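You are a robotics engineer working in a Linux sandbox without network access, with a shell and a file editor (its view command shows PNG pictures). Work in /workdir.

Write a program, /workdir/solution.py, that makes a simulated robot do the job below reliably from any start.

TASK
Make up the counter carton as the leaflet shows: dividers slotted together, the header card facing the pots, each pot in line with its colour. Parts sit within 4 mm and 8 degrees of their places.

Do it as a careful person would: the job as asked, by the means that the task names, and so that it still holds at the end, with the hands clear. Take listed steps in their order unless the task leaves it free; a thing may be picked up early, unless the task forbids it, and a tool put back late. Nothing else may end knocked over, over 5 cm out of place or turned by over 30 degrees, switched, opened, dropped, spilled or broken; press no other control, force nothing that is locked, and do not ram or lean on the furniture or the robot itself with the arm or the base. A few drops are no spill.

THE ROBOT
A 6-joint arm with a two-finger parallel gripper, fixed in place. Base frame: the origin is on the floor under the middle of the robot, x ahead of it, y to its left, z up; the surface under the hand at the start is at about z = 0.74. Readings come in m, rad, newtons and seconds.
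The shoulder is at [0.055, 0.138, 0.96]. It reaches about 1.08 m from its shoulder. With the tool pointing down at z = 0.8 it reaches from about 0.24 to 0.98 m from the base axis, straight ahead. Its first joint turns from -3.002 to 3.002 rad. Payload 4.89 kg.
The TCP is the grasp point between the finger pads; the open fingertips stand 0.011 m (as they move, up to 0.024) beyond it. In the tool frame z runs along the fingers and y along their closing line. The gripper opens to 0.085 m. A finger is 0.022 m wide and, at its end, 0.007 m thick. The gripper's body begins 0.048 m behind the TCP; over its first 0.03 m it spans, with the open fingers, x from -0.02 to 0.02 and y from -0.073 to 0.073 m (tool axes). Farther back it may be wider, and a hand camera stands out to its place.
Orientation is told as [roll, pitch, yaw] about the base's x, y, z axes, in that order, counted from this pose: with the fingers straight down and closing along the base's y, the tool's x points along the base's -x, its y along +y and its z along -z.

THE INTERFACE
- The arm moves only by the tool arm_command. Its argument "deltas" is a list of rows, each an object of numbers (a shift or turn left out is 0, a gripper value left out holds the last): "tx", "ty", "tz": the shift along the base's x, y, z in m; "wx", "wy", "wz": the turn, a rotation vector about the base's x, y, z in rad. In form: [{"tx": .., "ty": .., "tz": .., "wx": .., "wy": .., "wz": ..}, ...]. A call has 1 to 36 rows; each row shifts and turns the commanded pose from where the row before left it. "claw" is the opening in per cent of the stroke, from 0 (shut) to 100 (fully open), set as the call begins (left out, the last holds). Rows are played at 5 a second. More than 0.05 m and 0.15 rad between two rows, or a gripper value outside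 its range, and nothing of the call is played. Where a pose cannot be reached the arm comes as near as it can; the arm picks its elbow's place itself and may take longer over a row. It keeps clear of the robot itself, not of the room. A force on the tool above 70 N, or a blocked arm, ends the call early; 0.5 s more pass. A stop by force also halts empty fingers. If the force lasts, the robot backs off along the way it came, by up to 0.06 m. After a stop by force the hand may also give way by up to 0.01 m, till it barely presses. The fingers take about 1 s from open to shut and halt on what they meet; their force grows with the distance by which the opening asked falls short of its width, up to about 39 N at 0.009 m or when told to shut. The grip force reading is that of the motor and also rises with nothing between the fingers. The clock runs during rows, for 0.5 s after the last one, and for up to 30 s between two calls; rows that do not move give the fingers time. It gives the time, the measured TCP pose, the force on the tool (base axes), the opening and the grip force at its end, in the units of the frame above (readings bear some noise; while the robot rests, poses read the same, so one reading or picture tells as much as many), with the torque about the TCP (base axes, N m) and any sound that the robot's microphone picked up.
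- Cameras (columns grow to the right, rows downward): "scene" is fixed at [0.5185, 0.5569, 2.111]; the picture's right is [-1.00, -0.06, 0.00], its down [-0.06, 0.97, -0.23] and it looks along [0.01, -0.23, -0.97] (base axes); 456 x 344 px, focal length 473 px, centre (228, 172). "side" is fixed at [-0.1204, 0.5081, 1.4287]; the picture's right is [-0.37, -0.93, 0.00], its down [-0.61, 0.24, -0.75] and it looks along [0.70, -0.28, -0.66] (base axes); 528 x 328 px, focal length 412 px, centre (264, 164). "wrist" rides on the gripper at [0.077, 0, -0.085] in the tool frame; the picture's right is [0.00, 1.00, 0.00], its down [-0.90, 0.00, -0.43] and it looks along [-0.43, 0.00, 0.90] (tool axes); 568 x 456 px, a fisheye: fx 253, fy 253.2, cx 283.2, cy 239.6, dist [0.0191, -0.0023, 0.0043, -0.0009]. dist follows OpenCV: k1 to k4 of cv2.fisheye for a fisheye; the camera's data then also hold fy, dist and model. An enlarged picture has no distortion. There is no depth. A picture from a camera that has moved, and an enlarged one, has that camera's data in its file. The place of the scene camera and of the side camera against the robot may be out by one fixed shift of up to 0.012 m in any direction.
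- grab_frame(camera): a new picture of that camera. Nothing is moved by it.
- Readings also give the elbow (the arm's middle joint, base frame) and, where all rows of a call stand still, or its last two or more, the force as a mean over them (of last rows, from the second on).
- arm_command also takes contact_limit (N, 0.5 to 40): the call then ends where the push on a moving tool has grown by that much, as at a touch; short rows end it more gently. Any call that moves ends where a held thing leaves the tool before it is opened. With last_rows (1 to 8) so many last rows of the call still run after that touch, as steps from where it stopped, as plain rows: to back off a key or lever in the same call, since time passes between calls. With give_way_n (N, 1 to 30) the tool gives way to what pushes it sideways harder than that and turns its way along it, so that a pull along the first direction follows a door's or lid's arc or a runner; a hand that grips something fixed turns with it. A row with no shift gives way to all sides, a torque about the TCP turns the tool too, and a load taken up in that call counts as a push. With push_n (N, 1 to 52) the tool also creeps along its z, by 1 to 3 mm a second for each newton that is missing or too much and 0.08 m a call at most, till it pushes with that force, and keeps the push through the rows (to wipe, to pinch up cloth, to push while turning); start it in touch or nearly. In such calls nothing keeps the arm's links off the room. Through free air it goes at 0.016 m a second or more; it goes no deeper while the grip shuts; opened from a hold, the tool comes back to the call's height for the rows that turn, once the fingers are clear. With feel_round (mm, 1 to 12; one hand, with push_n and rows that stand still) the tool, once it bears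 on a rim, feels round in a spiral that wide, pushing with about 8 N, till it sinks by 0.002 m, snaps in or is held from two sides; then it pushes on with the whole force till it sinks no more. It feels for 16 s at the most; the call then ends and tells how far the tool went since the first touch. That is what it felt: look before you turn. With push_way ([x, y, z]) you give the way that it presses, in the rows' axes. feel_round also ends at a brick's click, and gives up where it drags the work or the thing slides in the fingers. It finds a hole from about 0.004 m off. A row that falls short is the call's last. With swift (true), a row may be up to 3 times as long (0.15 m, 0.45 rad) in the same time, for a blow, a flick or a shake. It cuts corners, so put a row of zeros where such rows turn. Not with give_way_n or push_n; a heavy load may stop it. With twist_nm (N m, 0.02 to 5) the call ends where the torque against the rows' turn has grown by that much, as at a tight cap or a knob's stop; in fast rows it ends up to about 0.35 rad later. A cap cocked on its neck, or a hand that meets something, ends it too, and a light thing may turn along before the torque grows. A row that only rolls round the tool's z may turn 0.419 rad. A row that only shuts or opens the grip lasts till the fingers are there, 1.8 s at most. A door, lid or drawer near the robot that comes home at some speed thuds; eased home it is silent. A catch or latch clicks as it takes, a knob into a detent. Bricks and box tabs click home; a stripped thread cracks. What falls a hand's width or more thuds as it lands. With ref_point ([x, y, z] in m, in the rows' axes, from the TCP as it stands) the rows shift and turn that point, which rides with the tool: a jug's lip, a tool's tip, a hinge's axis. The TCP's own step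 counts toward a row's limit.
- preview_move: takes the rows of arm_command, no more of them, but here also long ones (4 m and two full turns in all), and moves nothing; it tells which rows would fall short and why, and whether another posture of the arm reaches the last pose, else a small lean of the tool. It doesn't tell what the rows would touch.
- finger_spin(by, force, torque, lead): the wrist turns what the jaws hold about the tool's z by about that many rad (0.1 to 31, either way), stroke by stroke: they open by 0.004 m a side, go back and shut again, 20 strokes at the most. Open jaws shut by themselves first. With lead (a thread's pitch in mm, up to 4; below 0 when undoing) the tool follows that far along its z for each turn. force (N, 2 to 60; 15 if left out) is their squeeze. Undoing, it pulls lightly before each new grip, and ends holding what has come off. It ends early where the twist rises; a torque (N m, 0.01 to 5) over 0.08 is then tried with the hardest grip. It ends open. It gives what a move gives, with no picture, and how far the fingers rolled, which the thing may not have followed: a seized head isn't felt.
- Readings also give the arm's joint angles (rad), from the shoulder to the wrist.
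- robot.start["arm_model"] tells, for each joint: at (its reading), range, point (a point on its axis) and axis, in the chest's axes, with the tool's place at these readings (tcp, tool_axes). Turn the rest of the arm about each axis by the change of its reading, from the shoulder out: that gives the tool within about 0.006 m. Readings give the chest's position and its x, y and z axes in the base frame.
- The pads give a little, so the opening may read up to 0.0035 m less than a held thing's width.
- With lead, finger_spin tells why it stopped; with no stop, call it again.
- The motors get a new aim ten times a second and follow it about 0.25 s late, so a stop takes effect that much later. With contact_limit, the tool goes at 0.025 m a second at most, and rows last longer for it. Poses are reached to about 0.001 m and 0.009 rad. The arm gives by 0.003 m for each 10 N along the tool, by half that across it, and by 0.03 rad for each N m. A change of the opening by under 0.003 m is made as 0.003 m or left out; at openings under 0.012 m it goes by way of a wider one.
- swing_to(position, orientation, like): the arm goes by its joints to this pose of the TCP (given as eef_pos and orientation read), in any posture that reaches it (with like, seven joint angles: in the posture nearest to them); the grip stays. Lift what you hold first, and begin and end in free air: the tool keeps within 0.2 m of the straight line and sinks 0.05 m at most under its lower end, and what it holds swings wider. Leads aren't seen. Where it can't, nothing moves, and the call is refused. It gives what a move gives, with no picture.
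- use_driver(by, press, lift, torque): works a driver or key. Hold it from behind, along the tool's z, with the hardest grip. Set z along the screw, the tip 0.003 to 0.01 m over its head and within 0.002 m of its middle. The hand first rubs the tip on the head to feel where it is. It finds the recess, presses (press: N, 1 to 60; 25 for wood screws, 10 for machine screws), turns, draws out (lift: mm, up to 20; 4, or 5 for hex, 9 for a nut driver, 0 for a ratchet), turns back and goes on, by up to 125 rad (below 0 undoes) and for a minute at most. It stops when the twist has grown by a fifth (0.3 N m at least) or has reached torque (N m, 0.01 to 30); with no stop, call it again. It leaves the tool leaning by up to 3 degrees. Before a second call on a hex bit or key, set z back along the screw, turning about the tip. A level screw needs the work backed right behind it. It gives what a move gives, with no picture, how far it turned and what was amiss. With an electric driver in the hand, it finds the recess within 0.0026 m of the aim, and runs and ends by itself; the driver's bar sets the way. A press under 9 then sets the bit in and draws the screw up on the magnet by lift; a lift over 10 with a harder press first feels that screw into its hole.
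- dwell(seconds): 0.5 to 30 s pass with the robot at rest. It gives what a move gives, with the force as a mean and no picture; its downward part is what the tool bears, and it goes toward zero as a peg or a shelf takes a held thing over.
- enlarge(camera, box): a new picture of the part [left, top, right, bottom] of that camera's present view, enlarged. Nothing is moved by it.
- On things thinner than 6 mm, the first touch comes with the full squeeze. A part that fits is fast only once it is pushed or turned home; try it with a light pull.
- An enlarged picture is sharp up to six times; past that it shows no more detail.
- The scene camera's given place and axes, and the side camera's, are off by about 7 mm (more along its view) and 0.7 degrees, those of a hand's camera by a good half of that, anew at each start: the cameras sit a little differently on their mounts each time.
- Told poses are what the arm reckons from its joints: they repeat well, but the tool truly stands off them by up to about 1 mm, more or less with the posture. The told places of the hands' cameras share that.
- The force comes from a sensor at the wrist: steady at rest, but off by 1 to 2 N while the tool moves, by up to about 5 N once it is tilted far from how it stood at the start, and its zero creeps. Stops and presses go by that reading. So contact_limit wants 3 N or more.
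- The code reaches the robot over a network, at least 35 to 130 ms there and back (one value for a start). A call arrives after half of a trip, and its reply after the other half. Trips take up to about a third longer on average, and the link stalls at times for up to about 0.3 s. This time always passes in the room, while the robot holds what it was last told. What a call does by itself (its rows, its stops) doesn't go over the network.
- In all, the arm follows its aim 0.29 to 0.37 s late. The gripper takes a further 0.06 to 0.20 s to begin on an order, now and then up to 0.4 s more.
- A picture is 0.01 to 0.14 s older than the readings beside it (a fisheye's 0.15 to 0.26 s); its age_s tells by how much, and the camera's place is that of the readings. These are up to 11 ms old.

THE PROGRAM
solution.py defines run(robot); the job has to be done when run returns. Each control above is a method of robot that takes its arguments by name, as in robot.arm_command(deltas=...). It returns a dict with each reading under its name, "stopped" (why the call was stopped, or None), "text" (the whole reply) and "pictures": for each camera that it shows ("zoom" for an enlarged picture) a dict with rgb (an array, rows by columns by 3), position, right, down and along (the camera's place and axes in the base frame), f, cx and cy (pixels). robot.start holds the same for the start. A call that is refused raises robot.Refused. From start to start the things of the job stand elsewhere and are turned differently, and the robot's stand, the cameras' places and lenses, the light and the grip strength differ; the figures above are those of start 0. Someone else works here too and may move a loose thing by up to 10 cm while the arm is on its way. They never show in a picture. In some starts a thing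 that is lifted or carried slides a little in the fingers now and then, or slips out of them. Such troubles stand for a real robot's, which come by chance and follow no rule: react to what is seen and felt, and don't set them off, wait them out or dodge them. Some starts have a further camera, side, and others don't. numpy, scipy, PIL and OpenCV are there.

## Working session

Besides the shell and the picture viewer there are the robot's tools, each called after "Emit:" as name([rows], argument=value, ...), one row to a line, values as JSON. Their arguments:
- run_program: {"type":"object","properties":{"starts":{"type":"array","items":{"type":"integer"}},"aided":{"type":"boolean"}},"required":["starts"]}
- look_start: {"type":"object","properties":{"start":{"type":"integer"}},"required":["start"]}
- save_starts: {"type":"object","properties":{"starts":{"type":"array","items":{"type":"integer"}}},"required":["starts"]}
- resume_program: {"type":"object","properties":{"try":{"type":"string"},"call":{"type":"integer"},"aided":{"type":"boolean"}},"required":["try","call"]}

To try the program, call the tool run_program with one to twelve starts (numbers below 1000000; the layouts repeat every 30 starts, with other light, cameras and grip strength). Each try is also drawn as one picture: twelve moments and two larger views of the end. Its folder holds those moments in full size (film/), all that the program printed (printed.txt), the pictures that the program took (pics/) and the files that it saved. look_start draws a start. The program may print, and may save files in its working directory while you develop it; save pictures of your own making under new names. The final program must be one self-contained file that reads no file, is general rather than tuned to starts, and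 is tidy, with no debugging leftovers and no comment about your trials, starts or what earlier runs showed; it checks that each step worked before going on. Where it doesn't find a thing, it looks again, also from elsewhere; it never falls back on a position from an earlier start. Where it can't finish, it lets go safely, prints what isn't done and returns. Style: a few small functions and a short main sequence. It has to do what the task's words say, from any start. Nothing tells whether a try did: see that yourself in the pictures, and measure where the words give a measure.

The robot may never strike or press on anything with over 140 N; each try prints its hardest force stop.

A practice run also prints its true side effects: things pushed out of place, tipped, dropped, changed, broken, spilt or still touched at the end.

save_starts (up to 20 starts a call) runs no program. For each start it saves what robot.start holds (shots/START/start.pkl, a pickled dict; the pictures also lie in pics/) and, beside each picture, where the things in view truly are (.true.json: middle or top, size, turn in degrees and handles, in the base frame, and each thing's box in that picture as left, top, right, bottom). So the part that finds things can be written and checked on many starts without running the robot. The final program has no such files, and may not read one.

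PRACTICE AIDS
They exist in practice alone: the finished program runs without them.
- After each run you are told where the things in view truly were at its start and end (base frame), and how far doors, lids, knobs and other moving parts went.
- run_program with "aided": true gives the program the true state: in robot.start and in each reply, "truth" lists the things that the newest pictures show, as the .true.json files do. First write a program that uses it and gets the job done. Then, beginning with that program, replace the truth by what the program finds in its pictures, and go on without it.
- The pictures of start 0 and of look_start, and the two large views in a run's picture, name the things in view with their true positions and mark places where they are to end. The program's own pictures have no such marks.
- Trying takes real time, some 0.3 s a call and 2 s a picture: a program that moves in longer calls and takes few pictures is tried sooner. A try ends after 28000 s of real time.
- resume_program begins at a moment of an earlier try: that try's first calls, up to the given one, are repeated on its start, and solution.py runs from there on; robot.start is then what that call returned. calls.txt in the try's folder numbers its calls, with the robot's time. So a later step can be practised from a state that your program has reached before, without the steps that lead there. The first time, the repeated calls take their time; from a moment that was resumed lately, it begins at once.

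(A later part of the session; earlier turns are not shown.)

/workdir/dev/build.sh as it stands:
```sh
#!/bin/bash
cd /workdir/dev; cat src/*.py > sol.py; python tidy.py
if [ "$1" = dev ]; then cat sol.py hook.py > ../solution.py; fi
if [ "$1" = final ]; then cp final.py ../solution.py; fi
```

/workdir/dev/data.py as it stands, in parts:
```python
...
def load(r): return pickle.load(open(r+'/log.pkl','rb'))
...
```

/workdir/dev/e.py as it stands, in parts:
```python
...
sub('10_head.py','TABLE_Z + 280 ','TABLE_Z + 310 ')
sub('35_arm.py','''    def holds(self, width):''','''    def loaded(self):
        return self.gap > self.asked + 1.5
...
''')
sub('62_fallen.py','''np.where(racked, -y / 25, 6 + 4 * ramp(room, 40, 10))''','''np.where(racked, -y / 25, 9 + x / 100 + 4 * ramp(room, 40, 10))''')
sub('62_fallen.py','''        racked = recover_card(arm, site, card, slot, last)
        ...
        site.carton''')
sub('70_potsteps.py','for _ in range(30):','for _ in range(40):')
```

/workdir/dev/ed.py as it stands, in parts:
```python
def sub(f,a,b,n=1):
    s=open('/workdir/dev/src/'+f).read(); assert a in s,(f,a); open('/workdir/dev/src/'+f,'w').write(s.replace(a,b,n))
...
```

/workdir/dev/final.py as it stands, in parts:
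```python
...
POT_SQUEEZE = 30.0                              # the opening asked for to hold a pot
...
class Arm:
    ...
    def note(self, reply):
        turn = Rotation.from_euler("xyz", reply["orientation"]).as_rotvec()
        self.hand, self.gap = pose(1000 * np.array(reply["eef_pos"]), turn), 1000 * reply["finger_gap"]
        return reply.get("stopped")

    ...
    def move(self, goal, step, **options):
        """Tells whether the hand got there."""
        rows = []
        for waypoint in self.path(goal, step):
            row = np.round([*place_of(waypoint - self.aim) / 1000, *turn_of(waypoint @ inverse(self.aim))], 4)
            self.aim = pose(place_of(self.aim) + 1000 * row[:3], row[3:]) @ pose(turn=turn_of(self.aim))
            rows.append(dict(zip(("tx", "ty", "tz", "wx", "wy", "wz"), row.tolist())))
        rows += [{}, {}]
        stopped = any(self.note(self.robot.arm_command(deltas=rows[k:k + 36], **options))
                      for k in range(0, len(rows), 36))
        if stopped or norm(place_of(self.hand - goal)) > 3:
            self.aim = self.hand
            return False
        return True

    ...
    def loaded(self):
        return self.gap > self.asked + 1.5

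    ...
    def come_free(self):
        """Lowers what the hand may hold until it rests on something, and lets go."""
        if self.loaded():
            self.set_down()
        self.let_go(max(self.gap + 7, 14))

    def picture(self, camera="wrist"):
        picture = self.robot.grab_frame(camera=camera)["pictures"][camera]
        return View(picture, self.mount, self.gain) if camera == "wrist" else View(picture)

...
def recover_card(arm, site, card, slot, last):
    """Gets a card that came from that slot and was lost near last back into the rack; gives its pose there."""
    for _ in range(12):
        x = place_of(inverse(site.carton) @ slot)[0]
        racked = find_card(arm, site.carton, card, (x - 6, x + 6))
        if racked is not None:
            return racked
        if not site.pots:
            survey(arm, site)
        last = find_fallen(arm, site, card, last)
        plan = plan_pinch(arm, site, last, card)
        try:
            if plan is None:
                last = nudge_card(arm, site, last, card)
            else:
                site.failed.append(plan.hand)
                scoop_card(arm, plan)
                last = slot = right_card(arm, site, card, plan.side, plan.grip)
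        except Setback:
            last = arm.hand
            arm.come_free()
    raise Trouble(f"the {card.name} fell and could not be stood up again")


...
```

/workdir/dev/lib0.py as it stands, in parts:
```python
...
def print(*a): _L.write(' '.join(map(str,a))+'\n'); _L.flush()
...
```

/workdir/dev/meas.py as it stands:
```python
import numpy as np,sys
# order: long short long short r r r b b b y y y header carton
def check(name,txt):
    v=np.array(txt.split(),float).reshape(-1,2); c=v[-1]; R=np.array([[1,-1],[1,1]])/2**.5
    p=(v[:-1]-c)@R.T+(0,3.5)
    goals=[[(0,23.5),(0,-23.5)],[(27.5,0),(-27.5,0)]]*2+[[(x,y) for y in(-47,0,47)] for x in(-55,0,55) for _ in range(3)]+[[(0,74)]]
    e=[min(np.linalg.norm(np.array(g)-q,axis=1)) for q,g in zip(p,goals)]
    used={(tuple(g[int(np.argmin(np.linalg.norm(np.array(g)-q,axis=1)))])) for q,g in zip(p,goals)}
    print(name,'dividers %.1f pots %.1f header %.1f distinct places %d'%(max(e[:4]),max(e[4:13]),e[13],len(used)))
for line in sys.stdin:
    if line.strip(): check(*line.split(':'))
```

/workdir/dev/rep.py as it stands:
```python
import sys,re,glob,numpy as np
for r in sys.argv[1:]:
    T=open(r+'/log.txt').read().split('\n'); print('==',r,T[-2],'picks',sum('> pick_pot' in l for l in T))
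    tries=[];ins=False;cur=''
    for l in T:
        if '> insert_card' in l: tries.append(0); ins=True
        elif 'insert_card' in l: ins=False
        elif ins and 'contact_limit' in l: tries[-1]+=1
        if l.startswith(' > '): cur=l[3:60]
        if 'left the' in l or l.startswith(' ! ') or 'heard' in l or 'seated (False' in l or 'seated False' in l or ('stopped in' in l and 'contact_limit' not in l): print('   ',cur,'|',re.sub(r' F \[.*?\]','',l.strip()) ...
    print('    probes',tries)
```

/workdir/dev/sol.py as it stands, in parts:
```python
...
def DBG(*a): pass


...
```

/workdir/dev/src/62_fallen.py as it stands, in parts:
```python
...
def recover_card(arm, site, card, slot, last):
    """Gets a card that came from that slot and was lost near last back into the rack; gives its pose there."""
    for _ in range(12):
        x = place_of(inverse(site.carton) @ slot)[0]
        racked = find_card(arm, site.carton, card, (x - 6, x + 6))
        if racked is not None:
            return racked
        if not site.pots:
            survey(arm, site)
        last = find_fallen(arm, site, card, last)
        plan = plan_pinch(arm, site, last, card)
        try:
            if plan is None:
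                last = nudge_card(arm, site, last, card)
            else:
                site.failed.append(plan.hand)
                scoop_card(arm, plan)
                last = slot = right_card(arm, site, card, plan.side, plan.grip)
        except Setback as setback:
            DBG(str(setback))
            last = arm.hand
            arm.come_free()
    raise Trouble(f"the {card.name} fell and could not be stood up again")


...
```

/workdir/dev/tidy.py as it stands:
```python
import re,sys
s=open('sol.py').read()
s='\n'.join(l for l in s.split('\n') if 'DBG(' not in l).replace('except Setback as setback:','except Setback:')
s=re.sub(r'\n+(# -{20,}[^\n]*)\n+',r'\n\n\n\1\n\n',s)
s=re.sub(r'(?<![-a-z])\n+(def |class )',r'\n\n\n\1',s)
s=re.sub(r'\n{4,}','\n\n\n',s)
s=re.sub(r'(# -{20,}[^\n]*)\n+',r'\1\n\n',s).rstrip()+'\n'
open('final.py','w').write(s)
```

```bash
cd /workdir/dev; python - <<'E'
from ed import *
sub('35_arm.py','''        rows += [{}, {}]
        stopped = any(self.note(self.robot.arm_command(deltas=rows[k:k + 36], **options))
                      for k in range(0, len(rows), 36))
''','''        rows, was_loaded = rows + [{}, {}], self.loaded()
        stopped = any(self.note(self.robot.arm_command(deltas=rows[k:k + 36], **options))
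                      for k in range(0, len(rows), 36))
        if was_loaded and not self.loaded():
            print(f"A {'pot' if self.asked == POT_SQUEEZE else 'card'} slipped out of the fingers.")
''')
sub('35_arm.py','''    def picture(self''','''    def back_out(self, setback):
        print(f"Trying again: {setback}.")
        self.come_free()

    def picture(self''')
sub('62_fallen.py','''            DBG(str(setback))
            last = arm.hand
            arm.come_free()
''','''            last = arm.hand
            arm.back_out(setback)
''')
sub('62_fallen.py','''            DBG(str(setback))
            arm.come_free()
''','''            arm.back_out(setback)
''')
sub('70_potsteps.py','''        except Setback:
            arm.come_free()
''','''        except Setback as setback:
            arm.back_out(setback)
''')
E
sed -i "s/.replace('except Setback as setback:','except Setback:')//" tidy.py; ./build.sh final; cd ..; python -c "import solution"; cp solution.py dev/final_v2.py; cd dev; ./build.sh dev; grep -n "setback" final.py
```

```text
376:    def back_out(self, setback):
377:        print(f"Trying again: {setback}.")
1182:        except Setback as setback:
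1184:            arm.back_out(setback)
1211:        except Setback as setback:
1212:            arm.back_out(setback)
1351:        except Setback as setback:
1352:            arm.back_out(setback)
```

Emit:
run_program(starts=[300,303,304,305,306,308,309,310,312,314,315,326])

```text
start 300: the program ran to its end; ended at 769 s after 411 calls; force stops 0; side effects: none; picture: runs/035_start300/film.png
truly, at the start (base frame, m): long divider middle [0.428, 0.407, 0.768], turned -135.0 degrees; short divider middle [0.463, 0.371, 0.768], turned -135.0 degrees; long divider middle [0.357, 0.477, 0.768], turned -135.0 degrees; short divider middle [0.392, 0.442, 0.768], turned -135.0 degrees; red bolt pot middle [0.472, 0.13, 0.779], turned -66.0 degrees; red bolt pot middle [0.903, 0.108, 0.779], turned 21.0 degrees; red bolt pot middle [0.667, 0.142, 0.779], turned 16.0 degrees; blue nut pot middle [0.645, -0.04, 0.779], turned 98.0 degrees; blue nut pot middle [0.728, 0.11, 0.779], turned -14.0 degrees; blue nut pot middle [0.706, 0.03, 0.779], turned -25.0 degrees; yellow washer pot middle [0.746, 0.202, 0.779], turned -33.0 degrees; yellow washer pot middle [0.823, 0.066, 0.779], turned 140.0 degrees; yellow washer pot middle [0.546, 0.099, 0.779], turned -99.0 degrees; header card middle [0.32, 0.515, 0.811], turned 45.0 degrees
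truly, at the end (base frame, m): long divider middle [0.604, 0.299, 0.772], turned 135.0 degrees; short divider middle [0.607, 0.264, 0.772], turned -135.0 degrees; long divider middle [0.571, 0.267, 0.772], turned 135.0 degrees; short divider middle [0.569, 0.303, 0.772], turned -135.0 degrees; red bolt pot middle [0.549, 0.322, 0.783], turned -39.0 degrees; red bolt pot middle [0.516, 0.289, 0.783], turned 54.0 degrees; red bolt pot middle [0.583, 0.356, 0.783], turned 42.0 degrees; blue nut pot middle [0.555, 0.25, 0.783], turned 116.0 degrees; blue nut pot middle [0.621, 0.316, 0.783], turned 53.0 degrees; blue nut pot middle [0.589, 0.284, 0.783], turned -10.0 degrees; yellow washer pot middle [0.66, 0.277, 0.783], turned -12.0 degrees; yellow washer pot middle [0.594, 0.211, 0.783], turned 153.0 degrees; yellow washer pot middle [0.626, 0.244, 0.783], turned 171.0 degrees; header card middle [0.639, 0.335, 0.815], turned -45.0 degrees; counter carton middle [0.59, 0.286, 0.774], turned -45.0 degrees; carton kit board middle [0.555, 0.251, 0.754], turned -45.0 degrees
The carton is made up.

start 303: the program ran to its end; ended at 1185 s after 594 calls; force stops 0; side effects: none; picture: runs/035_start303/film.png
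truly, at the start (base frame, m): long divider middle [0.463, 0.301, 0.768], turned -135.0 degrees; short divider middle [0.499, 0.265, 0.768], turned -135.0 degrees; long divider middle [0.392, 0.371, 0.768], turned -135.0 degrees; short divider middle [0.428, 0.336, 0.768], turned -135.0 degrees; red bolt pot middle [0.922, -0.144, 0.758], turned 45.0 degrees; red bolt pot middle [0.751, -0.041, 0.779], turned 72.0 degrees; red bolt pot middle [0.478, 0.075, 0.779], turned -108.0 degrees; blue nut pot middle [0.688, -0.097, 0.779], turned 12.0 degrees; blue nut pot middle [0.66, 0.013, 0.779], turned 169.0 degrees; blue nut pot middle [0.599, -0.063, 0.779], turned -80.0 degrees; yellow washer pot middle [0.773, 0.185, 0.779], turned -40.0 degrees; yellow washer pot middle [0.547, -0.011, 0.779], turned 81.0 degrees; yellow washer pot middle [0.714, -0.187, 0.779], turned 3.0 degrees; header card middle [0.355, 0.409, 0.811], turned 45.0 degrees
truly, at the end (base frame, m): long divider middle [0.64, 0.194, 0.772], turned -45.0 degrees; short divider middle [0.642, 0.158, 0.772], turned -135.0 degrees; long divider middle [0.606, 0.161, 0.772], turned 135.0 degrees; short divider middle [0.604, 0.197, 0.772], turned -135.0 degrees; red bolt pot middle [0.551, 0.184, 0.783], turned 122.0 degrees; red bolt pot middle [0.584, 0.216, 0.783], turned 114.0 degrees; red bolt pot middle [0.617, 0.25, 0.783], turned -70.0 degrees; blue nut pot middle [0.591, 0.144, 0.783], turned 39.0 degrees; blue nut pot middle [0.655, 0.21, 0.783], turned -112.0 degrees; blue nut pot middle [0.623, 0.177, 0.783], turned -53.0 degrees; yellow washer pot middle [0.696, 0.173, 0.783], turned 21.0 degrees; yellow washer pot middle [0.662, 0.138, 0.783], turned 99.0 degrees; yellow washer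 pot middle [0.629, 0.106, 0.783], turned 34.0 degrees; header card middle [0.674, 0.229, 0.815], turned -45.0 degrees; counter carton middle [0.625, 0.18, 0.774], turned -45.0 degrees; carton kit board middle [0.59, 0.145, 0.754], turned -45.0 degrees
A card slipped out of the fingers.
Trying again: a move was stopped.
A card slipped out of the fingers.
Trying again: a move was stopped.
A card slipped out of the fingers.
Trying again: a move was stopped.
The carton is made up.

start 304: the program ran to its end; ended at 996 s after 517 calls; force stops 0; side effects: none; picture: runs/035_start304/film.png
truly, at the start (base frame, m): long divider middle [0.499, 0.336, 0.768], turned -135.0 degrees; short divider middle [0.534, 0.301, 0.768], turned -135.0 degrees; long divider middle [0.428, 0.407, 0.768], turned -135.0 degrees; short divider middle [0.463, 0.371, 0.768], turned -135.0 degrees; red bolt pot middle [0.96, -0.11, 0.758], turned -135.0 degrees; red bolt pot middle [0.997, 0.041, 0.779], turned -71.0 degrees; red bolt pot middle [0.626, 0.006, 0.779], turned 162.0 degrees; blue nut pot middle [0.76, 0.132, 0.779], turned -65.0 degrees; blue nut pot middle [0.892, 0.031, 0.779], turned -56.0 degrees; blue nut pot middle [0.559, 0.081, 0.779], turned -51.0 degrees; yellow washer pot middle [0.74, 0.063, 0.779], turned -55.0 degrees; yellow washer pot middle [0.499, 0.109, 0.779], turned 92.0 degrees; yellow washer pot middle [0.702, -0.122, 0.779], turned 22.0 degrees; header card middle [0.39, 0.444, 0.811], turned 45.0 degrees
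truly, at the end (base frame, m): long divider middle [0.675, 0.23, 0.772], turned 135.0 degrees; short divider middle [0.678, 0.193, 0.772], turned -135.0 degrees; long divider middle [0.642, 0.196, 0.772], turned 135.0 degrees; short divider middle [0.639, 0.232, 0.772], turned -135.0 degrees; red bolt pot middle [0.586, 0.218, 0.783], turned -56.0 degrees; red bolt pot middle [0.62, 0.252, 0.783], turned -44.0 degrees; red bolt pot middle [0.652, 0.285, 0.783], turned -156.0 degrees; blue nut pot middle [0.691, 0.246, 0.783], turned 52.0 degrees; blue nut pot middle [0.625, 0.179, 0.783], turned 58.0 degrees; blue nut pot middle [0.658, 0.213, 0.783], turned -39.0 degrees; yellow washer pot middle [0.73, 0.208, 0.783], turned 14.0 degrees; yellow washer pot middle [0.697, 0.175, 0.783], turned 101.0 degrees; yellow washer pot middle [0.664, 0.141, 0.783], turned 52.0 degrees; header card middle [0.709, 0.264, 0.815], turned -45.0 degrees; counter carton middle [0.661, 0.215, 0.774], turned -45.0 degrees; carton kit board middle [0.626, 0.18, 0.754], turned -45.0 degrees
Trying again: a pot is not where it was.
The carton is made up.

start 305: the program ran to its end; ended at 764 s after 420 calls; force stops 0; side effects: none; picture: runs/035_start305/film.png
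truly, at the start (base frame, m): long divider middle [0.428, 0.336, 0.768], turned -135.0 degrees; short divider middle [0.463, 0.301, 0.768], turned -135.0 degrees; long divider middle [0.357, 0.407, 0.768], turned -135.0 degrees; short divider middle [0.392, 0.371, 0.768], turned -135.0 degrees; red bolt pot middle [0.639, -0.114, 0.779], turned -150.0 degrees; red bolt pot middle [0.715, -0.153, 0.779], turned -14.0 degrees; red bolt pot middle [0.513, 0.025, 0.779], turned 169.0 degrees; blue nut pot middle [0.788, -0.136, 0.779], turned 148.0 degrees; blue nut pot middle [0.454, 0.133, 0.779], turned -152.0 degrees; blue nut pot middle [0.865, -0.04, 0.779], turned -5.0 degrees; yellow washer pot middle [0.727, 0.099, 0.779], turned 86.0 degrees; yellow washer pot middle [0.759, 0.202, 0.779], turned -124.0 degrees; yellow washer pot middle [0.665, 0.005, 0.779], turned -82.0 degrees; header card middle [0.32, 0.444, 0.811], turned 45.0 degrees; counter carton middle [0.589, 0.215, 0.774], turned -45.0 degrees; carton kit board middle [0.555, 0.18, 0.754], turned -45.0 degrees
truly, at the end (base frame, m): long divider middle [0.604, 0.229, 0.772], turned 135.0 degrees; short divider middle [0.607, 0.193, 0.772], turned -135.0 degrees; long divider middle [0.571, 0.196, 0.772], turned 135.0 degrees; short divider middle [0.568, 0.232, 0.772], turned -135.0 degrees; red bolt pot middle [0.548, 0.252, 0.783], turned -99.0 degrees; red bolt pot middle [0.516, 0.218, 0.783], turned 40.0 degrees; red bolt pot middle [0.583, 0.285, 0.783], turned -149.0 degrees; blue nut pot middle [0.554, 0.179, 0.783], turned 169.0 degrees; blue nut pot middle [0.62, 0.246, 0.783], turned -86.0 degrees; blue nut pot middle [0.588, 0.213, 0.783], turned 10.0 degrees; yellow washer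 pot middle [0.627, 0.173, 0.783], turned 95.0 degrees; yellow washer pot middle [0.659, 0.207, 0.783], turned -124.0 degrees; yellow washer pot middle [0.594, 0.14, 0.783], turned -67.0 degrees; header card middle [0.639, 0.264, 0.815], turned -45.0 degrees; counter carton middle [0.59, 0.215, 0.774], turned -45.0 degrees; carton kit board middle [0.555, 0.18, 0.754], turned -45.0 degrees
The carton is made up.

start 306: the program ran to its end; ended at 784 s after 411 calls; force stops 0; side effects: none; picture: runs/035_start306/film.png
truly, at the start (base frame, m): long divider middle [0.428, 0.336, 0.768], turned -135.0 degrees; short divider middle [0.463, 0.301, 0.768], turned -135.0 degrees; long divider middle [0.357, 0.407, 0.768], turned -135.0 degrees; short divider middle [0.392, 0.371, 0.768], turned -135.0 degrees; red bolt pot middle [0.736, -0.142, 0.779], turned 37.0 degrees; red bolt pot middle [0.909, 0.006, 0.779], turned 15.0 degrees; red bolt pot middle [0.877, 0.085, 0.779], turned 15.0 degrees; blue nut pot middle [0.655, -0.153, 0.779], turned 12.0 degrees; blue nut pot middle [0.733, 0.0, 0.779], turned -151.0 degrees; blue nut pot middle [0.778, 0.124, 0.779], turned 20.0 degrees; yellow washer pot middle [0.609, -0.093, 0.779], turned 84.0 degrees; yellow washer pot middle [0.53, 0.055, 0.779], turned -29.0 degrees; yellow washer pot middle [0.627, 0.004, 0.779], turned -65.0 degrees; header card middle [0.32, 0.444, 0.811], turned 45.0 degrees; carton kit board middle [0.555, 0.18, 0.754], turned -45.0 degrees; counter carton middle [0.589, 0.215, 0.774], turned -45.0 degrees
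truly, at the end (base frame, m): long divider middle [0.604, 0.228, 0.772], turned 135.0 degrees; short divider middle [0.607, 0.192, 0.772], turned -135.0 degrees; long divider middle [0.571, 0.195, 0.772], turned 135.0 degrees; short divider middle [0.569, 0.231, 0.772], turned -135.0 degrees; red bolt pot middle [0.516, 0.218, 0.783], turned 91.0 degrees; red bolt pot middle [0.549, 0.252, 0.783], turned 51.0 degrees; red bolt pot middle [0.583, 0.285, 0.783], turned 45.0 degrees; blue nut pot middle [0.554, 0.179, 0.783], turned 39.0 degrees; blue nut pot middle [0.588, 0.212, 0.783], turned -136.0 degrees; blue nut pot middle [0.621, 0.245, 0.783], turned 83.0 degrees; yellow washer pot middle [0.593, 0.14, 0.783], turned 114.0 degrees; yellow washer pot middle [0.66, 0.206, 0.783], turned 8.0 degrees; yellow washer pot middle [0.627, 0.173, 0.783], turned -44.0 degrees; header card middle [0.64, 0.265, 0.815], turned -45.0 degrees; counter carton middle [0.59, 0.215, 0.774], turned -45.0 degrees; carton kit board middle [0.555, 0.18, 0.754], turned -45.0 degrees
The carton is made up.

start 308: the program ran to its end; ended at 982 s after 504 calls; force stops 0; side effects: none; picture: runs/035_start308/film.png
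truly, at the start (base frame, m): long divider middle [0.428, 0.477, 0.768], turned -135.0 degrees; short divider middle [0.463, 0.442, 0.768], turned -135.0 degrees; long divider middle [0.357, 0.548, 0.768], turned -135.0 degrees; short divider middle [0.392, 0.513, 0.768], turned -135.0 degrees; red bolt pot middle [0.445, 0.24, 0.779], turned 59.0 degrees; red bolt pot middle [0.731, 0.195, 0.779], turned 130.0 degrees; red bolt pot middle [0.835, 0.176, 0.779], turned -144.0 degrees; blue nut pot middle [0.867, 0.004, 0.758], turned -131.0 degrees; blue nut pot middle [0.986, 0.122, 0.758], turned -136.0 degrees; blue nut pot middle [0.699, 0.096, 0.779], turned 28.0 degrees; yellow washer pot middle [0.747, 0.301, 0.779], turned -86.0 degrees; yellow washer pot middle [0.559, 0.214, 0.779], turned -169.0 degrees; yellow washer pot middle [0.639, 0.03, 0.779], turned -57.0 degrees; header card middle [0.32, 0.585, 0.811], turned 45.0 degrees; carton kit board middle [0.555, 0.322, 0.754], turned -45.0 degrees
truly, at the end (base frame, m): long divider middle [0.604, 0.37, 0.772], turned 135.0 degrees; short divider middle [0.607, 0.334, 0.772], turned -135.0 degrees; long divider middle [0.571, 0.337, 0.772], turned 135.0 degrees; short divider middle [0.568, 0.373, 0.772], turned -135.0 degrees; red bolt pot middle [0.582, 0.426, 0.783], turned 70.0 degrees; red bolt pot middle [0.549, 0.393, 0.783], turned 150.0 degrees; red bolt pot middle [0.515, 0.36, 0.783], turned -117.0 degrees; blue nut pot middle [0.587, 0.355, 0.783], turned -67.0 degrees; blue nut pot middle [0.554, 0.321, 0.783], turned -108.0 degrees; blue nut pot middle [0.621, 0.388, 0.783], turned 97.0 degrees; yellow washer pot middle [0.66, 0.349, 0.783], turned -35.0 degrees; yellow washer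 pot middle [0.627, 0.315, 0.783], turned -175.0 degrees; yellow washer pot middle [0.594, 0.282, 0.783], turned -42.0 degrees; header card middle [0.639, 0.406, 0.815], turned -45.0 degrees; counter carton middle [0.59, 0.356, 0.774], turned -45.0 degrees; carton kit board middle [0.555, 0.322, 0.754], turned -45.0 degrees
The carton is made up.

start 309: the program ran to its end; ended at 999 s after 516 calls; force stops 0; side effects: none; picture: runs/035_start309/film.png
truly, at the start (base frame, m): long divider middle [0.428, 0.407, 0.768], turned -135.0 degrees; short divider middle [0.463, 0.371, 0.768], turned -135.0 degrees; long divider middle [0.357, 0.477, 0.768], turned -135.0 degrees; short divider middle [0.392, 0.442, 0.768], turned -135.0 degrees; red bolt pot middle [0.672, 0.163, 0.779], turned 51.0 degrees; red bolt pot middle [0.961, 0.148, 0.759], turned -49.0 degrees; red bolt pot middle [0.595, 0.033, 0.779], turned -3.0 degrees; blue nut pot middle [0.754, 0.278, 0.779], turned -36.0 degrees; blue nut pot middle [0.446, 0.158, 0.779], turned -80.0 degrees; blue nut pot middle [0.525, 0.129, 0.779], turned 126.0 degrees; yellow washer pot middle [0.709, -0.016, 0.779], turned 15.0 degrees; yellow washer pot middle [0.64, -0.063, 0.779], turned -10.0 degrees; yellow washer pot middle [0.907, -0.022, 0.759], turned 41.0 degrees; header card middle [0.32, 0.515, 0.811], turned 45.0 degrees; carton kit board middle [0.555, 0.251, 0.754], turned -45.0 degrees; counter carton middle [0.589, 0.285, 0.774], turned -45.0 degrees
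truly, at the end (base frame, m): long divider middle [0.604, 0.3, 0.772], turned 135.0 degrees; short divider middle [0.607, 0.264, 0.772], turned -135.0 degrees; long divider middle [0.571, 0.267, 0.772], turned 135.0 degrees; short divider middle [0.567, 0.303, 0.772], turned -135.0 degrees; red bolt pot middle [0.582, 0.356, 0.783], turned 72.0 degrees; red bolt pot middle [0.516, 0.289, 0.783], turned -10.0 degrees; red bolt pot middle [0.549, 0.322, 0.783], turned 36.0 degrees; blue nut pot middle [0.621, 0.316, 0.783], turned 18.0 degrees; blue nut pot middle [0.555, 0.251, 0.783], turned -23.0 degrees; blue nut pot middle [0.587, 0.284, 0.783], turned -153.0 degrees; yellow washer pot middle [0.66, 0.278, 0.783], turned 54.0 degrees; yellow washer pot middle [0.626, 0.245, 0.783], turned 15.0 degrees; yellow washer pot middle [0.594, 0.211, 0.783], turned 94.0 degrees; header card middle [0.638, 0.335, 0.815], turned -45.0 degrees; counter carton middle [0.59, 0.285, 0.774], turned -45.0 degrees; carton kit board middle [0.555, 0.251, 0.754], turned -45.0 degrees
The carton is made up.

start 310: the program ran to its end; ended at 878 s after 471 calls; force stops 0; side effects: none; picture: runs/035_start310/film.png
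truly, at the start (base frame, m): long divider middle [0.499, 0.548, 0.768], turned -135.0 degrees; short divider middle [0.534, 0.513, 0.768], turned -135.0 degrees; long divider middle [0.428, 0.619, 0.768], turned -135.0 degrees; short divider middle [0.463, 0.583, 0.768], turned -135.0 degrees; red bolt pot middle [0.536, 0.348, 0.779], turned -109.0 degrees; red bolt pot middle [0.853, 0.351, 0.779], turned 143.0 degrees; red bolt pot middle [0.677, 0.262, 0.779], turned 54.0 degrees; blue nut pot middle [0.699, 0.129, 0.779], turned -137.0 degrees; blue nut pot middle [0.588, 0.25, 0.779], turned -135.0 degrees; blue nut pot middle [0.762, 0.192, 0.779], turned -26.0 degrees; yellow washer pot middle [0.636, 0.593, 0.779], turned -42.0 degrees; yellow washer pot middle [0.791, 0.016, 0.779], turned -161.0 degrees; yellow washer pot middle [0.929, 0.066, 0.758], turned 42.0 degrees; header card middle [0.39, 0.656, 0.811], turned 45.0 degrees
truly, at the end (base frame, m): long divider middle [0.675, 0.441, 0.772], turned 135.0 degrees; short divider middle [0.677, 0.405, 0.772], turned -135.0 degrees; long divider middle [0.642, 0.408, 0.772], turned 135.0 degrees; short divider middle [0.639, 0.444, 0.772], turned -135.0 degrees; red bolt pot middle [0.652, 0.497, 0.783], turned -106.0 degrees; red bolt pot middle [0.586, 0.431, 0.783], turned 158.0 degrees; red bolt pot middle [0.621, 0.463, 0.783], turned 72.0 degrees; blue nut pot middle [0.625, 0.391, 0.783], turned -77.0 degrees; blue nut pot middle [0.691, 0.458, 0.783], turned -81.0 degrees; blue nut pot middle [0.658, 0.424, 0.783], turned 55.0 degrees; yellow washer pot middle [0.73, 0.42, 0.783], turned -18.0 degrees; yellow washer pot middle [0.697, 0.386, 0.783], turned -146.0 degrees; yellow washer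 pot middle [0.665, 0.353, 0.783], turned 103.0 degrees; header card middle [0.71, 0.476, 0.815], turned -45.0 degrees; counter carton middle [0.661, 0.427, 0.774], turned -45.0 degrees; carton kit board middle [0.626, 0.392, 0.754], turned -45.0 degrees
The carton is made up.

start 312: the program ran to its end; ended at 885 s after 483 calls; force stops 0; side effects: none; picture: runs/035_start312/film.png
truly, at the start (base frame, m): long divider middle [0.534, 0.513, 0.768], turned -135.0 degrees; short divider middle [0.569, 0.477, 0.768], turned -135.0 degrees; long divider middle [0.463, 0.583, 0.768], turned -135.0 degrees; short divider middle [0.499, 0.548, 0.768], turned -135.0 degrees; red bolt pot middle [0.769, 0.177, 0.779], turned 144.0 degrees; red bolt pot middle [0.872, 0.023, 0.779], turned -55.0 degrees; red bolt pot middle [0.826, 0.423, 0.779], turned -147.0 degrees; blue nut pot middle [0.999, 0.247, 0.779], turned 124.0 degrees; blue nut pot middle [0.943, 0.295, 0.779], turned -46.0 degrees; blue nut pot middle [0.779, 0.056, 0.779], turned -39.0 degrees; yellow washer pot middle [0.869, 0.124, 0.779], turned 121.0 degrees; yellow washer pot middle [0.649, 0.232, 0.779], turned 5.0 degrees; yellow washer pot middle [0.883, 0.231, 0.779], turned 79.0 degrees; header card middle [0.426, 0.621, 0.811], turned 45.0 degrees
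truly, at the end (base frame, m): long divider middle [0.709, 0.407, 0.772], turned 135.0 degrees; short divider middle [0.712, 0.371, 0.772], turned -135.0 degrees; long divider middle [0.676, 0.374, 0.772], turned 135.0 degrees; short divider middle [0.673, 0.41, 0.772], turned -135.0 degrees; red bolt pot middle [0.656, 0.428, 0.783], turned 165.0 degrees; red bolt pot middle [0.623, 0.395, 0.783], turned -19.0 degrees; red bolt pot middle [0.688, 0.461, 0.783], turned -144.0 degrees; blue nut pot middle [0.694, 0.389, 0.783], turned 118.0 degrees; blue nut pot middle [0.727, 0.423, 0.783], turned -31.0 degrees; blue nut pot middle [0.661, 0.356, 0.783], turned -6.0 degrees; yellow washer pot middle [0.7, 0.317, 0.783], turned 124.0 degrees; yellow washer pot middle [0.767, 0.384, 0.783], turned 20.0 degrees; yellow washer pot middle [0.733, 0.351, 0.783], turned 79.0 degrees; header card middle [0.745, 0.441, 0.815], turned -45.0 degrees; counter carton middle [0.696, 0.392, 0.774], turned -45.0 degrees; carton kit board middle [0.661, 0.357, 0.754], turned -45.0 degrees
The carton is made up.

start 314: the program ran to its end; ended at 844 s after 460 calls; force stops 0; side effects: none; picture: runs/035_start314/film.png
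truly, at the start (base frame, m): long divider middle [0.463, 0.371, 0.768], turned -135.0 degrees; short divider middle [0.499, 0.336, 0.768], turned -135.0 degrees; long divider middle [0.392, 0.442, 0.768], turned -135.0 degrees; short divider middle [0.428, 0.407, 0.768], turned -135.0 degrees; red bolt pot middle [0.82, -0.001, 0.779], turned 71.0 degrees; red bolt pot middle [0.817, 0.102, 0.779], turned 42.0 degrees; red bolt pot middle [0.581, 0.071, 0.779], turned 132.0 degrees; blue nut pot middle [0.81, -0.19, 0.758], turned -131.0 degrees; blue nut pot middle [0.709, 0.149, 0.779], turned -14.0 degrees; blue nut pot middle [0.715, -0.103, 0.779], turned 129.0 degrees; yellow washer pot middle [0.629, -0.045, 0.779], turned -83.0 degrees; yellow washer pot middle [0.523, 0.126, 0.779], turned 179.0 degrees; yellow washer pot middle [0.939, 0.093, 0.779], turned 147.0 degrees; header card middle [0.355, 0.479, 0.811], turned 45.0 degrees; carton kit board middle [0.59, 0.216, 0.754], turned -45.0 degrees; counter carton middle [0.625, 0.25, 0.774], turned -45.0 degrees
truly, at the end (base frame, m): long divider middle [0.639, 0.264, 0.772], turned 135.0 degrees; short divider middle [0.642, 0.228, 0.772], turned -134.0 degrees; long divider middle [0.605, 0.23, 0.772], turned 135.0 degrees; short divider middle [0.603, 0.267, 0.772], turned -134.0 degrees; red bolt pot middle [0.55, 0.253, 0.783], turned 109.0 degrees; red bolt pot middle [0.584, 0.286, 0.783], turned 76.0 degrees; red bolt pot middle [0.616, 0.32, 0.783], turned 165.0 degrees; blue nut pot middle [0.588, 0.214, 0.783], turned -25.0 degrees; blue nut pot middle [0.655, 0.28, 0.783], turned 58.0 degrees; blue nut pot middle [0.622, 0.247, 0.783], turned -127.0 degrees; yellow washer pot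 middle [0.662, 0.209, 0.783], turned -59.0 degrees; yellow washer pot middle [0.695, 0.242, 0.783], turned -178.0 degrees; yellow washer pot middle [0.629, 0.175, 0.783], turned 156.0 degrees; header card middle [0.674, 0.299, 0.815], turned -45.0 degrees; counter carton middle [0.625, 0.25, 0.774], turned -45.0 degrees; carton kit board middle [0.59, 0.216, 0.754], turned -45.0 degrees
The carton is made up.

start 315: the program ran to its end; ended at 953 s after 499 calls; force stops 0; side effects: none; picture: runs/035_start315/film.png
truly, at the start (base frame, m): long divider middle [0.499, 0.336, 0.768], turned -135.0 degrees; short divider middle [0.534, 0.301, 0.768], turned -135.0 degrees; long divider middle [0.428, 0.407, 0.768], turned -135.0 degrees; short divider middle [0.463, 0.371, 0.768], turned -135.0 degrees; red bolt pot middle [0.767, 0.269, 0.779], turned -126.0 degrees; red bolt pot middle [0.996, 0.116, 0.758], turned -43.0 degrees; red bolt pot middle [0.517, 0.107, 0.779], turned -17.0 degrees; blue nut pot middle [0.718, -0.117, 0.779], turned 164.0 degrees; blue nut pot middle [0.822, 0.069, 0.779], turned 25.0 degrees; blue nut pot middle [0.825, -0.087, 0.779], turned 102.0 degrees; yellow washer pot middle [0.617, 0.389, 0.779], turned -38.0 degrees; yellow washer pot middle [0.691, 0.032, 0.779], turned -120.0 degrees; yellow washer pot middle [0.871, -0.124, 0.779], turned -132.0 degrees; header card middle [0.39, 0.444, 0.811], turned 45.0 degrees; carton kit board middle [0.626, 0.18, 0.754], turned -45.0 degrees; counter carton middle [0.66, 0.215, 0.774], turned -45.0 degrees
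truly, at the end (base frame, m): long divider middle [0.674, 0.229, 0.772], turned 135.0 degrees; short divider middle [0.677, 0.194, 0.772], turned -135.0 degrees; long divider middle [0.641, 0.196, 0.772], turned 135.0 degrees; short divider middle [0.638, 0.232, 0.772], turned -135.0 degrees; red bolt pot middle [0.652, 0.284, 0.783], turned -131.0 degrees; red bolt pot middle [0.587, 0.219, 0.783], turned -108.0 degrees; red bolt pot middle [0.619, 0.252, 0.783], turned 52.0 degrees; blue nut pot middle [0.658, 0.213, 0.783], turned -166.0 degrees; blue nut pot middle [0.691, 0.246, 0.783], turned 58.0 degrees; blue nut pot middle [0.625, 0.179, 0.783], turned 150.0 degrees; yellow washer pot middle [0.697, 0.174, 0.783], turned -59.0 degrees; yellow washer pot middle [0.731, 0.207, 0.783], turned -81.0 degrees; yellow washer pot middle [0.664, 0.141, 0.783], turned -99.0 degrees; header card middle [0.71, 0.264, 0.815], turned -45.0 degrees; counter carton middle [0.661, 0.215, 0.774], turned -45.0 degrees; carton kit board middle [0.626, 0.18, 0.754], turned -45.0 degrees
The carton is made up.

start 326: the program ran to its end; ended at 1065 s after 552 calls; force stops 0; side effects: none; picture: runs/035_start326/film.png
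truly, at the start (base frame, m): long divider middle [0.569, 0.407, 0.768], turned -135.0 degrees; short divider middle [0.605, 0.371, 0.768], turned -135.0 degrees; long divider middle [0.499, 0.477, 0.768], turned -135.0 degrees; short divider middle [0.534, 0.442, 0.768], turned -135.0 degrees; red bolt pot middle [0.871, 0.076, 0.779], turned -168.0 degrees; red bolt pot middle [1.034, 0.122, 0.779], turned -159.0 degrees; red bolt pot middle [0.644, 0.128, 0.779], turned 90.0 degrees; blue nut pot middle [0.899, -0.017, 0.779], turned -61.0 degrees; blue nut pot middle [0.795, 0.156, 0.779], turned -81.0 degrees; blue nut pot middle [0.977, -0.094, 0.758], turned -132.0 degrees; yellow washer pot middle [1.097, 0.025, 0.758], turned -132.0 degrees; yellow washer pot middle [0.924, 0.251, 0.779], turned -161.0 degrees; yellow washer pot middle [0.803, -0.019, 0.779], turned 153.0 degrees; header card middle [0.461, 0.515, 0.811], turned 45.0 degrees
truly, at the end (base frame, m): long divider middle [0.745, 0.3, 0.772], turned 135.0 degrees; short divider middle [0.748, 0.264, 0.772], turned -135.0 degrees; long divider middle [0.712, 0.267, 0.772], turned 135.0 degrees; short divider middle [0.709, 0.302, 0.772], turned -135.0 degrees; red bolt pot middle [0.691, 0.323, 0.783], turned -138.0 degrees; red bolt pot middle [0.657, 0.288, 0.783], turned -133.0 degrees; red bolt pot middle [0.723, 0.356, 0.783], turned 120.0 degrees; blue nut pot middle [0.729, 0.283, 0.783], turned -148.0 degrees; blue nut pot middle [0.762, 0.317, 0.783], turned -51.0 degrees; blue nut pot middle [0.696, 0.25, 0.783], turned -108.0 degrees; yellow washer pot middle [0.736, 0.211, 0.783], turned -28.0 degrees; yellow washer pot middle [0.801, 0.278, 0.783], turned -107.0 degrees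; yellow washer pot middle [0.768, 0.245, 0.783], turned 171.0 degrees; header card middle [0.78, 0.336, 0.815], turned -45.0 degrees; counter carton middle [0.731, 0.286, 0.774], turned -45.0 degrees; carton kit board middle [0.696, 0.251, 0.754], turned -45.0 degrees
Trying again: a pot is not where it was.
The carton is made up.
```

```bash
cd /workdir/dev; python meas.py <<'E'
300: 604 299 607 264 571 267 569 303 549 322 516 289 583 356 555 250 621 316 589 284 660 277 594 211 626 244 639 335 590 286
303: 640 194 642 158 606 161 604 197 551 184 584 216 617 250 591 144 655 210 623 177 696 173 662 138 629 106 674 229 625 180
304: 675 230 678 193 642 196 639 232 586 218 620 252 652 285 691 246 625 179 658 213 730 208 697 175 664 141 709 264 661 215
305: 604 229 607 193 571 196 568 232 548 252 516 218 583 285 554 179 620 246 588 213 627 173 659 207 594 140 639 264 590 215
306: 604 228 607 192 571 195 569 231 516 218 549 252 583 285 554 179 588 212 621 245 593 140 660 206 627 173 640 265 590 215
308: 604 370 607 334 571 337 568 373 582 426 549 393 515 360 587 355 554 321 621 388 660 349 627 315 594 282 639 406 590 356
309: 604 300 607 264 571 267 567 303 582 356 516 289 549 322 621 316 555 251 587 284 660 278 626 245 594 211 638 335 590 285
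310: 675 441 677 405 642 408 639 444 652 497 586 431 621 463 625 391 691 458 658 424 730 420 697 386 665 353 710 476 661 427
312: 709 407 712 371 676 374 673 410 656 428 623 395 688 461 694 389 727 423 661 356 700 317 767 384 733 351 745 441 696 392
314: 639 264 642 228 605 230 603 267 550 253 584 286 616 320 588 214 655 280 622 247 662 209 695 242 629 175 674 299 625 250
315: 674 229 677 194 641 196 638 232 652 284 587 219 619 252 658 213 691 246 625 179 697 174 731 207 664 141 710 264 661 215
326: 745 300 748 264 712 267 709 302 691 323 657 288 723 356 729 283 762 317 696 250 736 211 801 278 768 245 780 336 731 286
E
cd ..; python dev/rep.py runs/035_* | cut -c1-190; grep -vE "pic[0-9]|dbg|true|^ *=" runs/035_start303/log.txt | sed -n 5,60p | cut -c1-150; python -c "
import json,glob
print(json.load(open(glob.glob('shots/7/pics/*scene*.true.json')[0])).__repr__()[:700])"
```

```text
300 dividers 1.2 pots 1.5 header 1.2 distinct places 14
303 dividers 0.9 pots 1.8 header 1.2 distinct places 14
304 dividers 0.9 pots 1.4 header 2.0 distinct places 14
305 dividers 0.2 pots 1.2 header 1.2 distinct places 14
306 dividers 1.3 pots 1.2 header 0.2 distinct places 14
308 dividers 0.2 pots 1.6 header 0.9 distinct places 14
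309 dividers 1.5 pots 1.9 header 1.9 distinct places 14
310 dividers 1.0 pots 1.4 header 1.2 distinct places 14
312 dividers 1.5 pots 1.6 header 1.2 distinct places 14
314 dividers 1.3 pots 1.3 header 1.2 distinct places 14
315 dividers 1.3 pots 1.1 header 1.2 distinct places 14
326 dividers 1.0 pots 1.9 header 0.9 distinct places 14
== runs/035_start300 clock 768.5 picks 9
    probes [1, 1, 1, 1, 1]
== runs/035_start303 clock 1185.4 picks 11
    pack_card (long divider, 0, 23.50) #36 | #50 {} [-200.   -25.1   98.9] gap 0.0 stopped in row 6: the held thing left the tool; the commande
    pack_card (long divider, 0, 23.50) #36 | < card_seated False 0.1s
    pack_card (long divider, 0, 23.50) #36 | #72 {} [  0.5  24.4 110.6] gap 0.0 stopped in row 13: the held thing left the tool; the command
    pack_card (long divider, 0, 23.50) #36 | < card_seated False 0.1s
    pack_card (long divider, 0, 23.50) #36 | #118 {} [-107.2  -34.7  295. ] gap 0.0 stopped in row 6: the held thing left the tool; the commande
    probes [0, 0, 1, 2, 1, 1, 1, 1, 1]
== runs/035_start304 clock 996.1 picks 14
    move_pot (blue[294.2  39.   29.5] tilt0 s0.83, <[  0.1 -4 | ! move_pot Setback('a pot is not where it was')
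    probes [1, 1, 1, 1, 1]
== runs/035_start305 clock 764.2 picks 9
    probes [1, 1, 1, 1, 1]
== runs/035_start306 clock 784.2 picks 9
    probes [1, 1, 1, 1, 1]
== runs/035_start308 clock 982.2 picks 13
    probes [1, 1, 1, 1, 1]
== runs/035_start309 clock 998.9 picks 13
    probes [1, 1, 1, 1, 1]
== runs/035_start310 clock 877.8 picks 11
    probes [1, 1, 1, 1, 1]
== runs/035_start312 clock 885.1 picks 11
    probes [1, 1, 1, 1, 2]
== runs/035_start314 clock 844.1 picks 11
    probes [1, 1, 1, 1, 1]
== runs/035_start315 clock 952.5 picks 11
    probes [1, 1, 1, 1, 2]
== runs/035_start326 clock 1064.5 picks 15
    move_pot (yellow[441.1  78.6   8.7] tilt90 s0.77, <[ 54.4 | ! move_pot Setback('a pot is not where it was')
    probes [1, 1, 1, 1, 1]
 < find_leaflet <[  5.2 339.9 253.9] [-28.   -0.7   2.9]> 3.7s
 > pack_card (long divider, 0, 23.50) #36
   > measure_carton (<[0.4 0.6 0.6] [ 0.  0. -0.]>, 0.00) #36
   < measure_carton <[0.3 0.6 0.6] [0. 0. 0.]> 0.1s
   > find_card (<[0.3 0.6 0.6] [0. 0. 0.]>, long divider) #38
   < find_card <[-199.8  -24.5   37.9] [-0. -0. 90.]> 0.4s
   > grip_card (<[0.3 0.6 0.6] [0. 0. 0.]>, <[-199.8  -24.5   37.9] [-0. -0. 90.]>) #44
     #45 {'claw': 20.0} [-272.2   48.4  169.5] F [0.1, -0.4, -0.3] gap 0.0171 None 
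     #47 {'contact_limit': 15} [-199.5  -24.6   73.6] F [0.5, -0.8, 0.3] gap 0.0171 None 
     #48 {'contact_limit': 6} [-200.1  -24.6   41.5] F [-0.1, -0.5, 0.6] gap 0.0171 None 
     #49 {'claw': 0.0} [-199.9  -24.6   41.6] F [0.1, -0.5, 0.3] gap 0.0029 None 
   < grip_card <[ 0.   0.  -3.6] [0. 0. 0.]> 0.0s
   > insert_card (long divider, <[ 0.   0.  -3.6] [0. 0. 0.]>, <[ 0.3 24.1 42.6] [0. 0. 0.]>, 39.00) #49
     #50 {} [-200.   -25.1   98.9] F [-0.4, -0.4, -0.4] gap 0.0 stopped in row 6: the held thing left the tool; the commande 
   ! insert_card Setback('a move was stopped')
   #51 {'claw': 16.5} [-199.9  -24.9   98.9] F [-0.2, -0.4, -0.5] gap 0.0139 None 
   > card_seated (long divider, <[ 0.3 24.1 42.6] [0. 0. 0.]>) #52
   < card_seated False 0.1s
   > recover_card (long divider, <[-199.8  -24.5   38.6] [ 0.  0. 90.]>, <[-200.4  -25.3  144.5] [ 0.1 -0.1 90.2]>) #57
     > find_card (<[0.3 0.6 0.6] [0. 0. 0.]>, long divider, (-206.10, -194.10)) #57
     < find_card <[-199.7  -24.8   38.4] [-0.2 -0.2 89.9]> 0.2s
   < recover_card <[-199.7  -24.8   38.4] [-0.2 -0.2 89.9]> 0.2s
   > measure_carton (<[0.3 0.6 0.6] [0. 0. 0.]>, 0.00) #63
   < measure_carton <[0.5 0.7 0.6] [0. 0. 0.]> 0.1s
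   > grip_card (<[0.5 0.7 0.6] [0. 0. 0.]>, <[-199.7  -24.8   38.4] [-0.2 -0.2 89.9]>) #65
     #66 {'claw': 20.0} [ 76.    0.4 166.6] F [-0.2, -0.4, 0.3] gap 0.0168 None 
     #68 {'contact_limit': 15} [-200.6  -24.9   74.3] F [0.5, -1.3, 0.5] gap 0.0168 None 
     #69 {'contact_limit': 6} [-199.8  -24.6   42.3] F [-0.1, -0.2, 0.6] gap 0.0168 None 
     #70 {'claw': 0.0} [-199.8  -24.6   42.3] F [0.1, -0.4, 0.4] gap 0.0029 None 
   < grip_card <[-0.2  0.  -3.9] [0. 0. 0.]> 0.0s
   > insert_card (long divider, <[-0.2  0.  -3.9] [0. 0. 0.]>, <[ 0.5 24.2 42.6] [0. 0. 0.]>, 39.00) #70
     #72 {} [  0.5  24.4 110.6] F [-0.8, -0.4, 0.2] gap 0.0 stopped in row 13: the held thing left the tool; the command 
   ! insert_card Setback('a move was stopped')
   #73 {'claw': 16.5} [  0.4  24.2 110.3] F [-0.6, -0.2, 0.1] gap 0.0139 None 
   > card_seated (long divider, <[ 0.5 24.2 42.6] [0. 0. 0.]>) #74
   < card_seated False 0.1s
   > recover_card (long divider, <[-199.8  -24.5   38.6] [ 0.  0. 90.]>, <[  0.2  24.3 155.7] [-0.1  0.2 -0.2]>) #79
     > find_card (<[0.5 0.7 0.6] [0. 0. 0.]>, long divider, (-206.35, -194.35)) #79
     < find_card None 0.2s
     > survey () #85
       #86 {'claw': 100.0} [-99.8  -3.9 196.7] F [0.1, -0.1, 0.3] gap 0.0853 None 
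     < survey None 8.2s
     > find_fallen (long divider, <[  0.2  24.3 155.7] [-0.1  0.2 -0.2]>) #96
       #97 {'claw': 100.0} [348.8  92.7 263.3] F [-0.3, -0.8, -0.7] gap 0.0853 None 
     < find_fallen <[-26.4 -25.8  27.9] [92.  28.5  1.7]> 19.2s
     FOUND long divider [-32.4  -7.9  29.9] 96 None
     > plan_pinch (<[-26.4 -25.8  27.9] [92.  28.5  1.7]>, long divider) #109
     < plan_pinch (24.60, <[-107.2  -34.5   64.7] [-28.  -50.3  97.8]>, 24, [-0.87  0.4   0.28], 1, <[ 2.2  0.  10. ] [0. 0. 0.]>) 1.5s
     > scoop_card ((24.60, <[-107.2  -34.5   64.7] [-28.  -50.3  97.8]>, 24, [-0.87  0.4   0.28], 1, <[ 2.2  0.  10. ] [0. 0. 0.]>)) #109
       #110 {'claw': 28.2} [118.2 -38.8 272.3] F [0.3, -0.7, -0.2] gap 0.0235 None 
       #112 {'contact_limit': 15} [-147.4  -51.6   93.8] F [-0.9, 0.6, 1.2] gap 0.0235 None 
       #113 {'contact_limit': 5} [-120.1  -39.3   68.6] F [-1.6, 1.1, 1.5] gap 0.0235 None 
       #114 {'contact_limit': 5} [-107.   -34.7   64.5] F [-1.7, 0.9, 1.2] gap 0.0235 None 
       #115 {'claw': 0.0} [-107.2  -34.    66.1] F [-1.1, -0.1, 3.7] gap 0.0081 None 
       #117 {'claw': 0.0} [-107.   -34.7  164.2] F [-0.6, 0.7, 0.2] gap 0.0029 None 
     < scoop_card None 0.1s
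{'time_s': 0.0, 'things': [{'name': 'long divider', 'centre': [0.534, 0.513, 0.768], 'size': [0.16, 0.003, 0.038], 'yaw': -135.0, 'tilt': 0, 'foot_top_z': [0.749, 0.787], 'box': [182, 119, 197, 173]}, {'name': 'short divider', 'centre': [0.569, 0.477, 0.768], 'size': [0.136, 0.003, 0.038], 'yaw': -135.0, 'tilt': 0, 'foot_top_z': [0.749, 0.787], 'box': [200, 126, 212, 173]}, {'name': 'long divider', 'centre': [0.463, 0.583, 0.768], 'size': [0.16, 0.003, 0.038], 'yaw': -135.0, 'tilt': 0, 'foot_top_z': [0.749, 0.787], 'box': [149, 112, 165, 166]}, {'name': 'short divider', 'centre': [0.499, 0.548, 0.768], 'size': [0.136, 0.003, 0.038], 'yaw': -135.0, 'tilt': 0, 'foot_top_z': [0.749, 0.787], 'bo
```

```bash
cd /workdir/dev; ./build.sh final; cd ..; cmp solution.py dev/final_v2.py && echo same; python - <<'E'
import ast,re
s=open('/workdir/solution.py').read(); t=ast.parse(s)
names=[n.name for n in ast.walk(t) if isinstance(n,(ast.FunctionDef,ast.ClassDef))]+[x.id for n in t.body if isinstance(n,ast.Assign) for x in ast.walk(n.targets[0]) if isinstance(x,ast.Name)]
print('unused:',[n for n in names if len(re.findall(r'\b'+n+r'\b',s))<2])
print('longest function:',max((n.end_lineno-n.lineno+1,n.name) for n in ast.walk(t) if isinstance(n,ast.FunctionDef)))
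print('long lines:',sum(len(l)>120 for l in s.split('\n')), 'lines', s.count('\n'))
E
grep -nE "DBG|print\(|open\(|truth|pickle" solution.py
```

```text
same
unused: ['wrap', 'run']
longest function: (35, 'fit_outline')
long lines: 0 lines 1387
320:            print(f"A {'pot' if self.asked == POT_SQUEEZE else 'card'} slipped out of the fingers.")
377:        print(f"Trying again: {setback}.")
1383:        print("The carton is made up.")
1386:        print(f"Stopped: {trouble}. Not done: {', '.join(name for name, *_ in to_do)}.")
```

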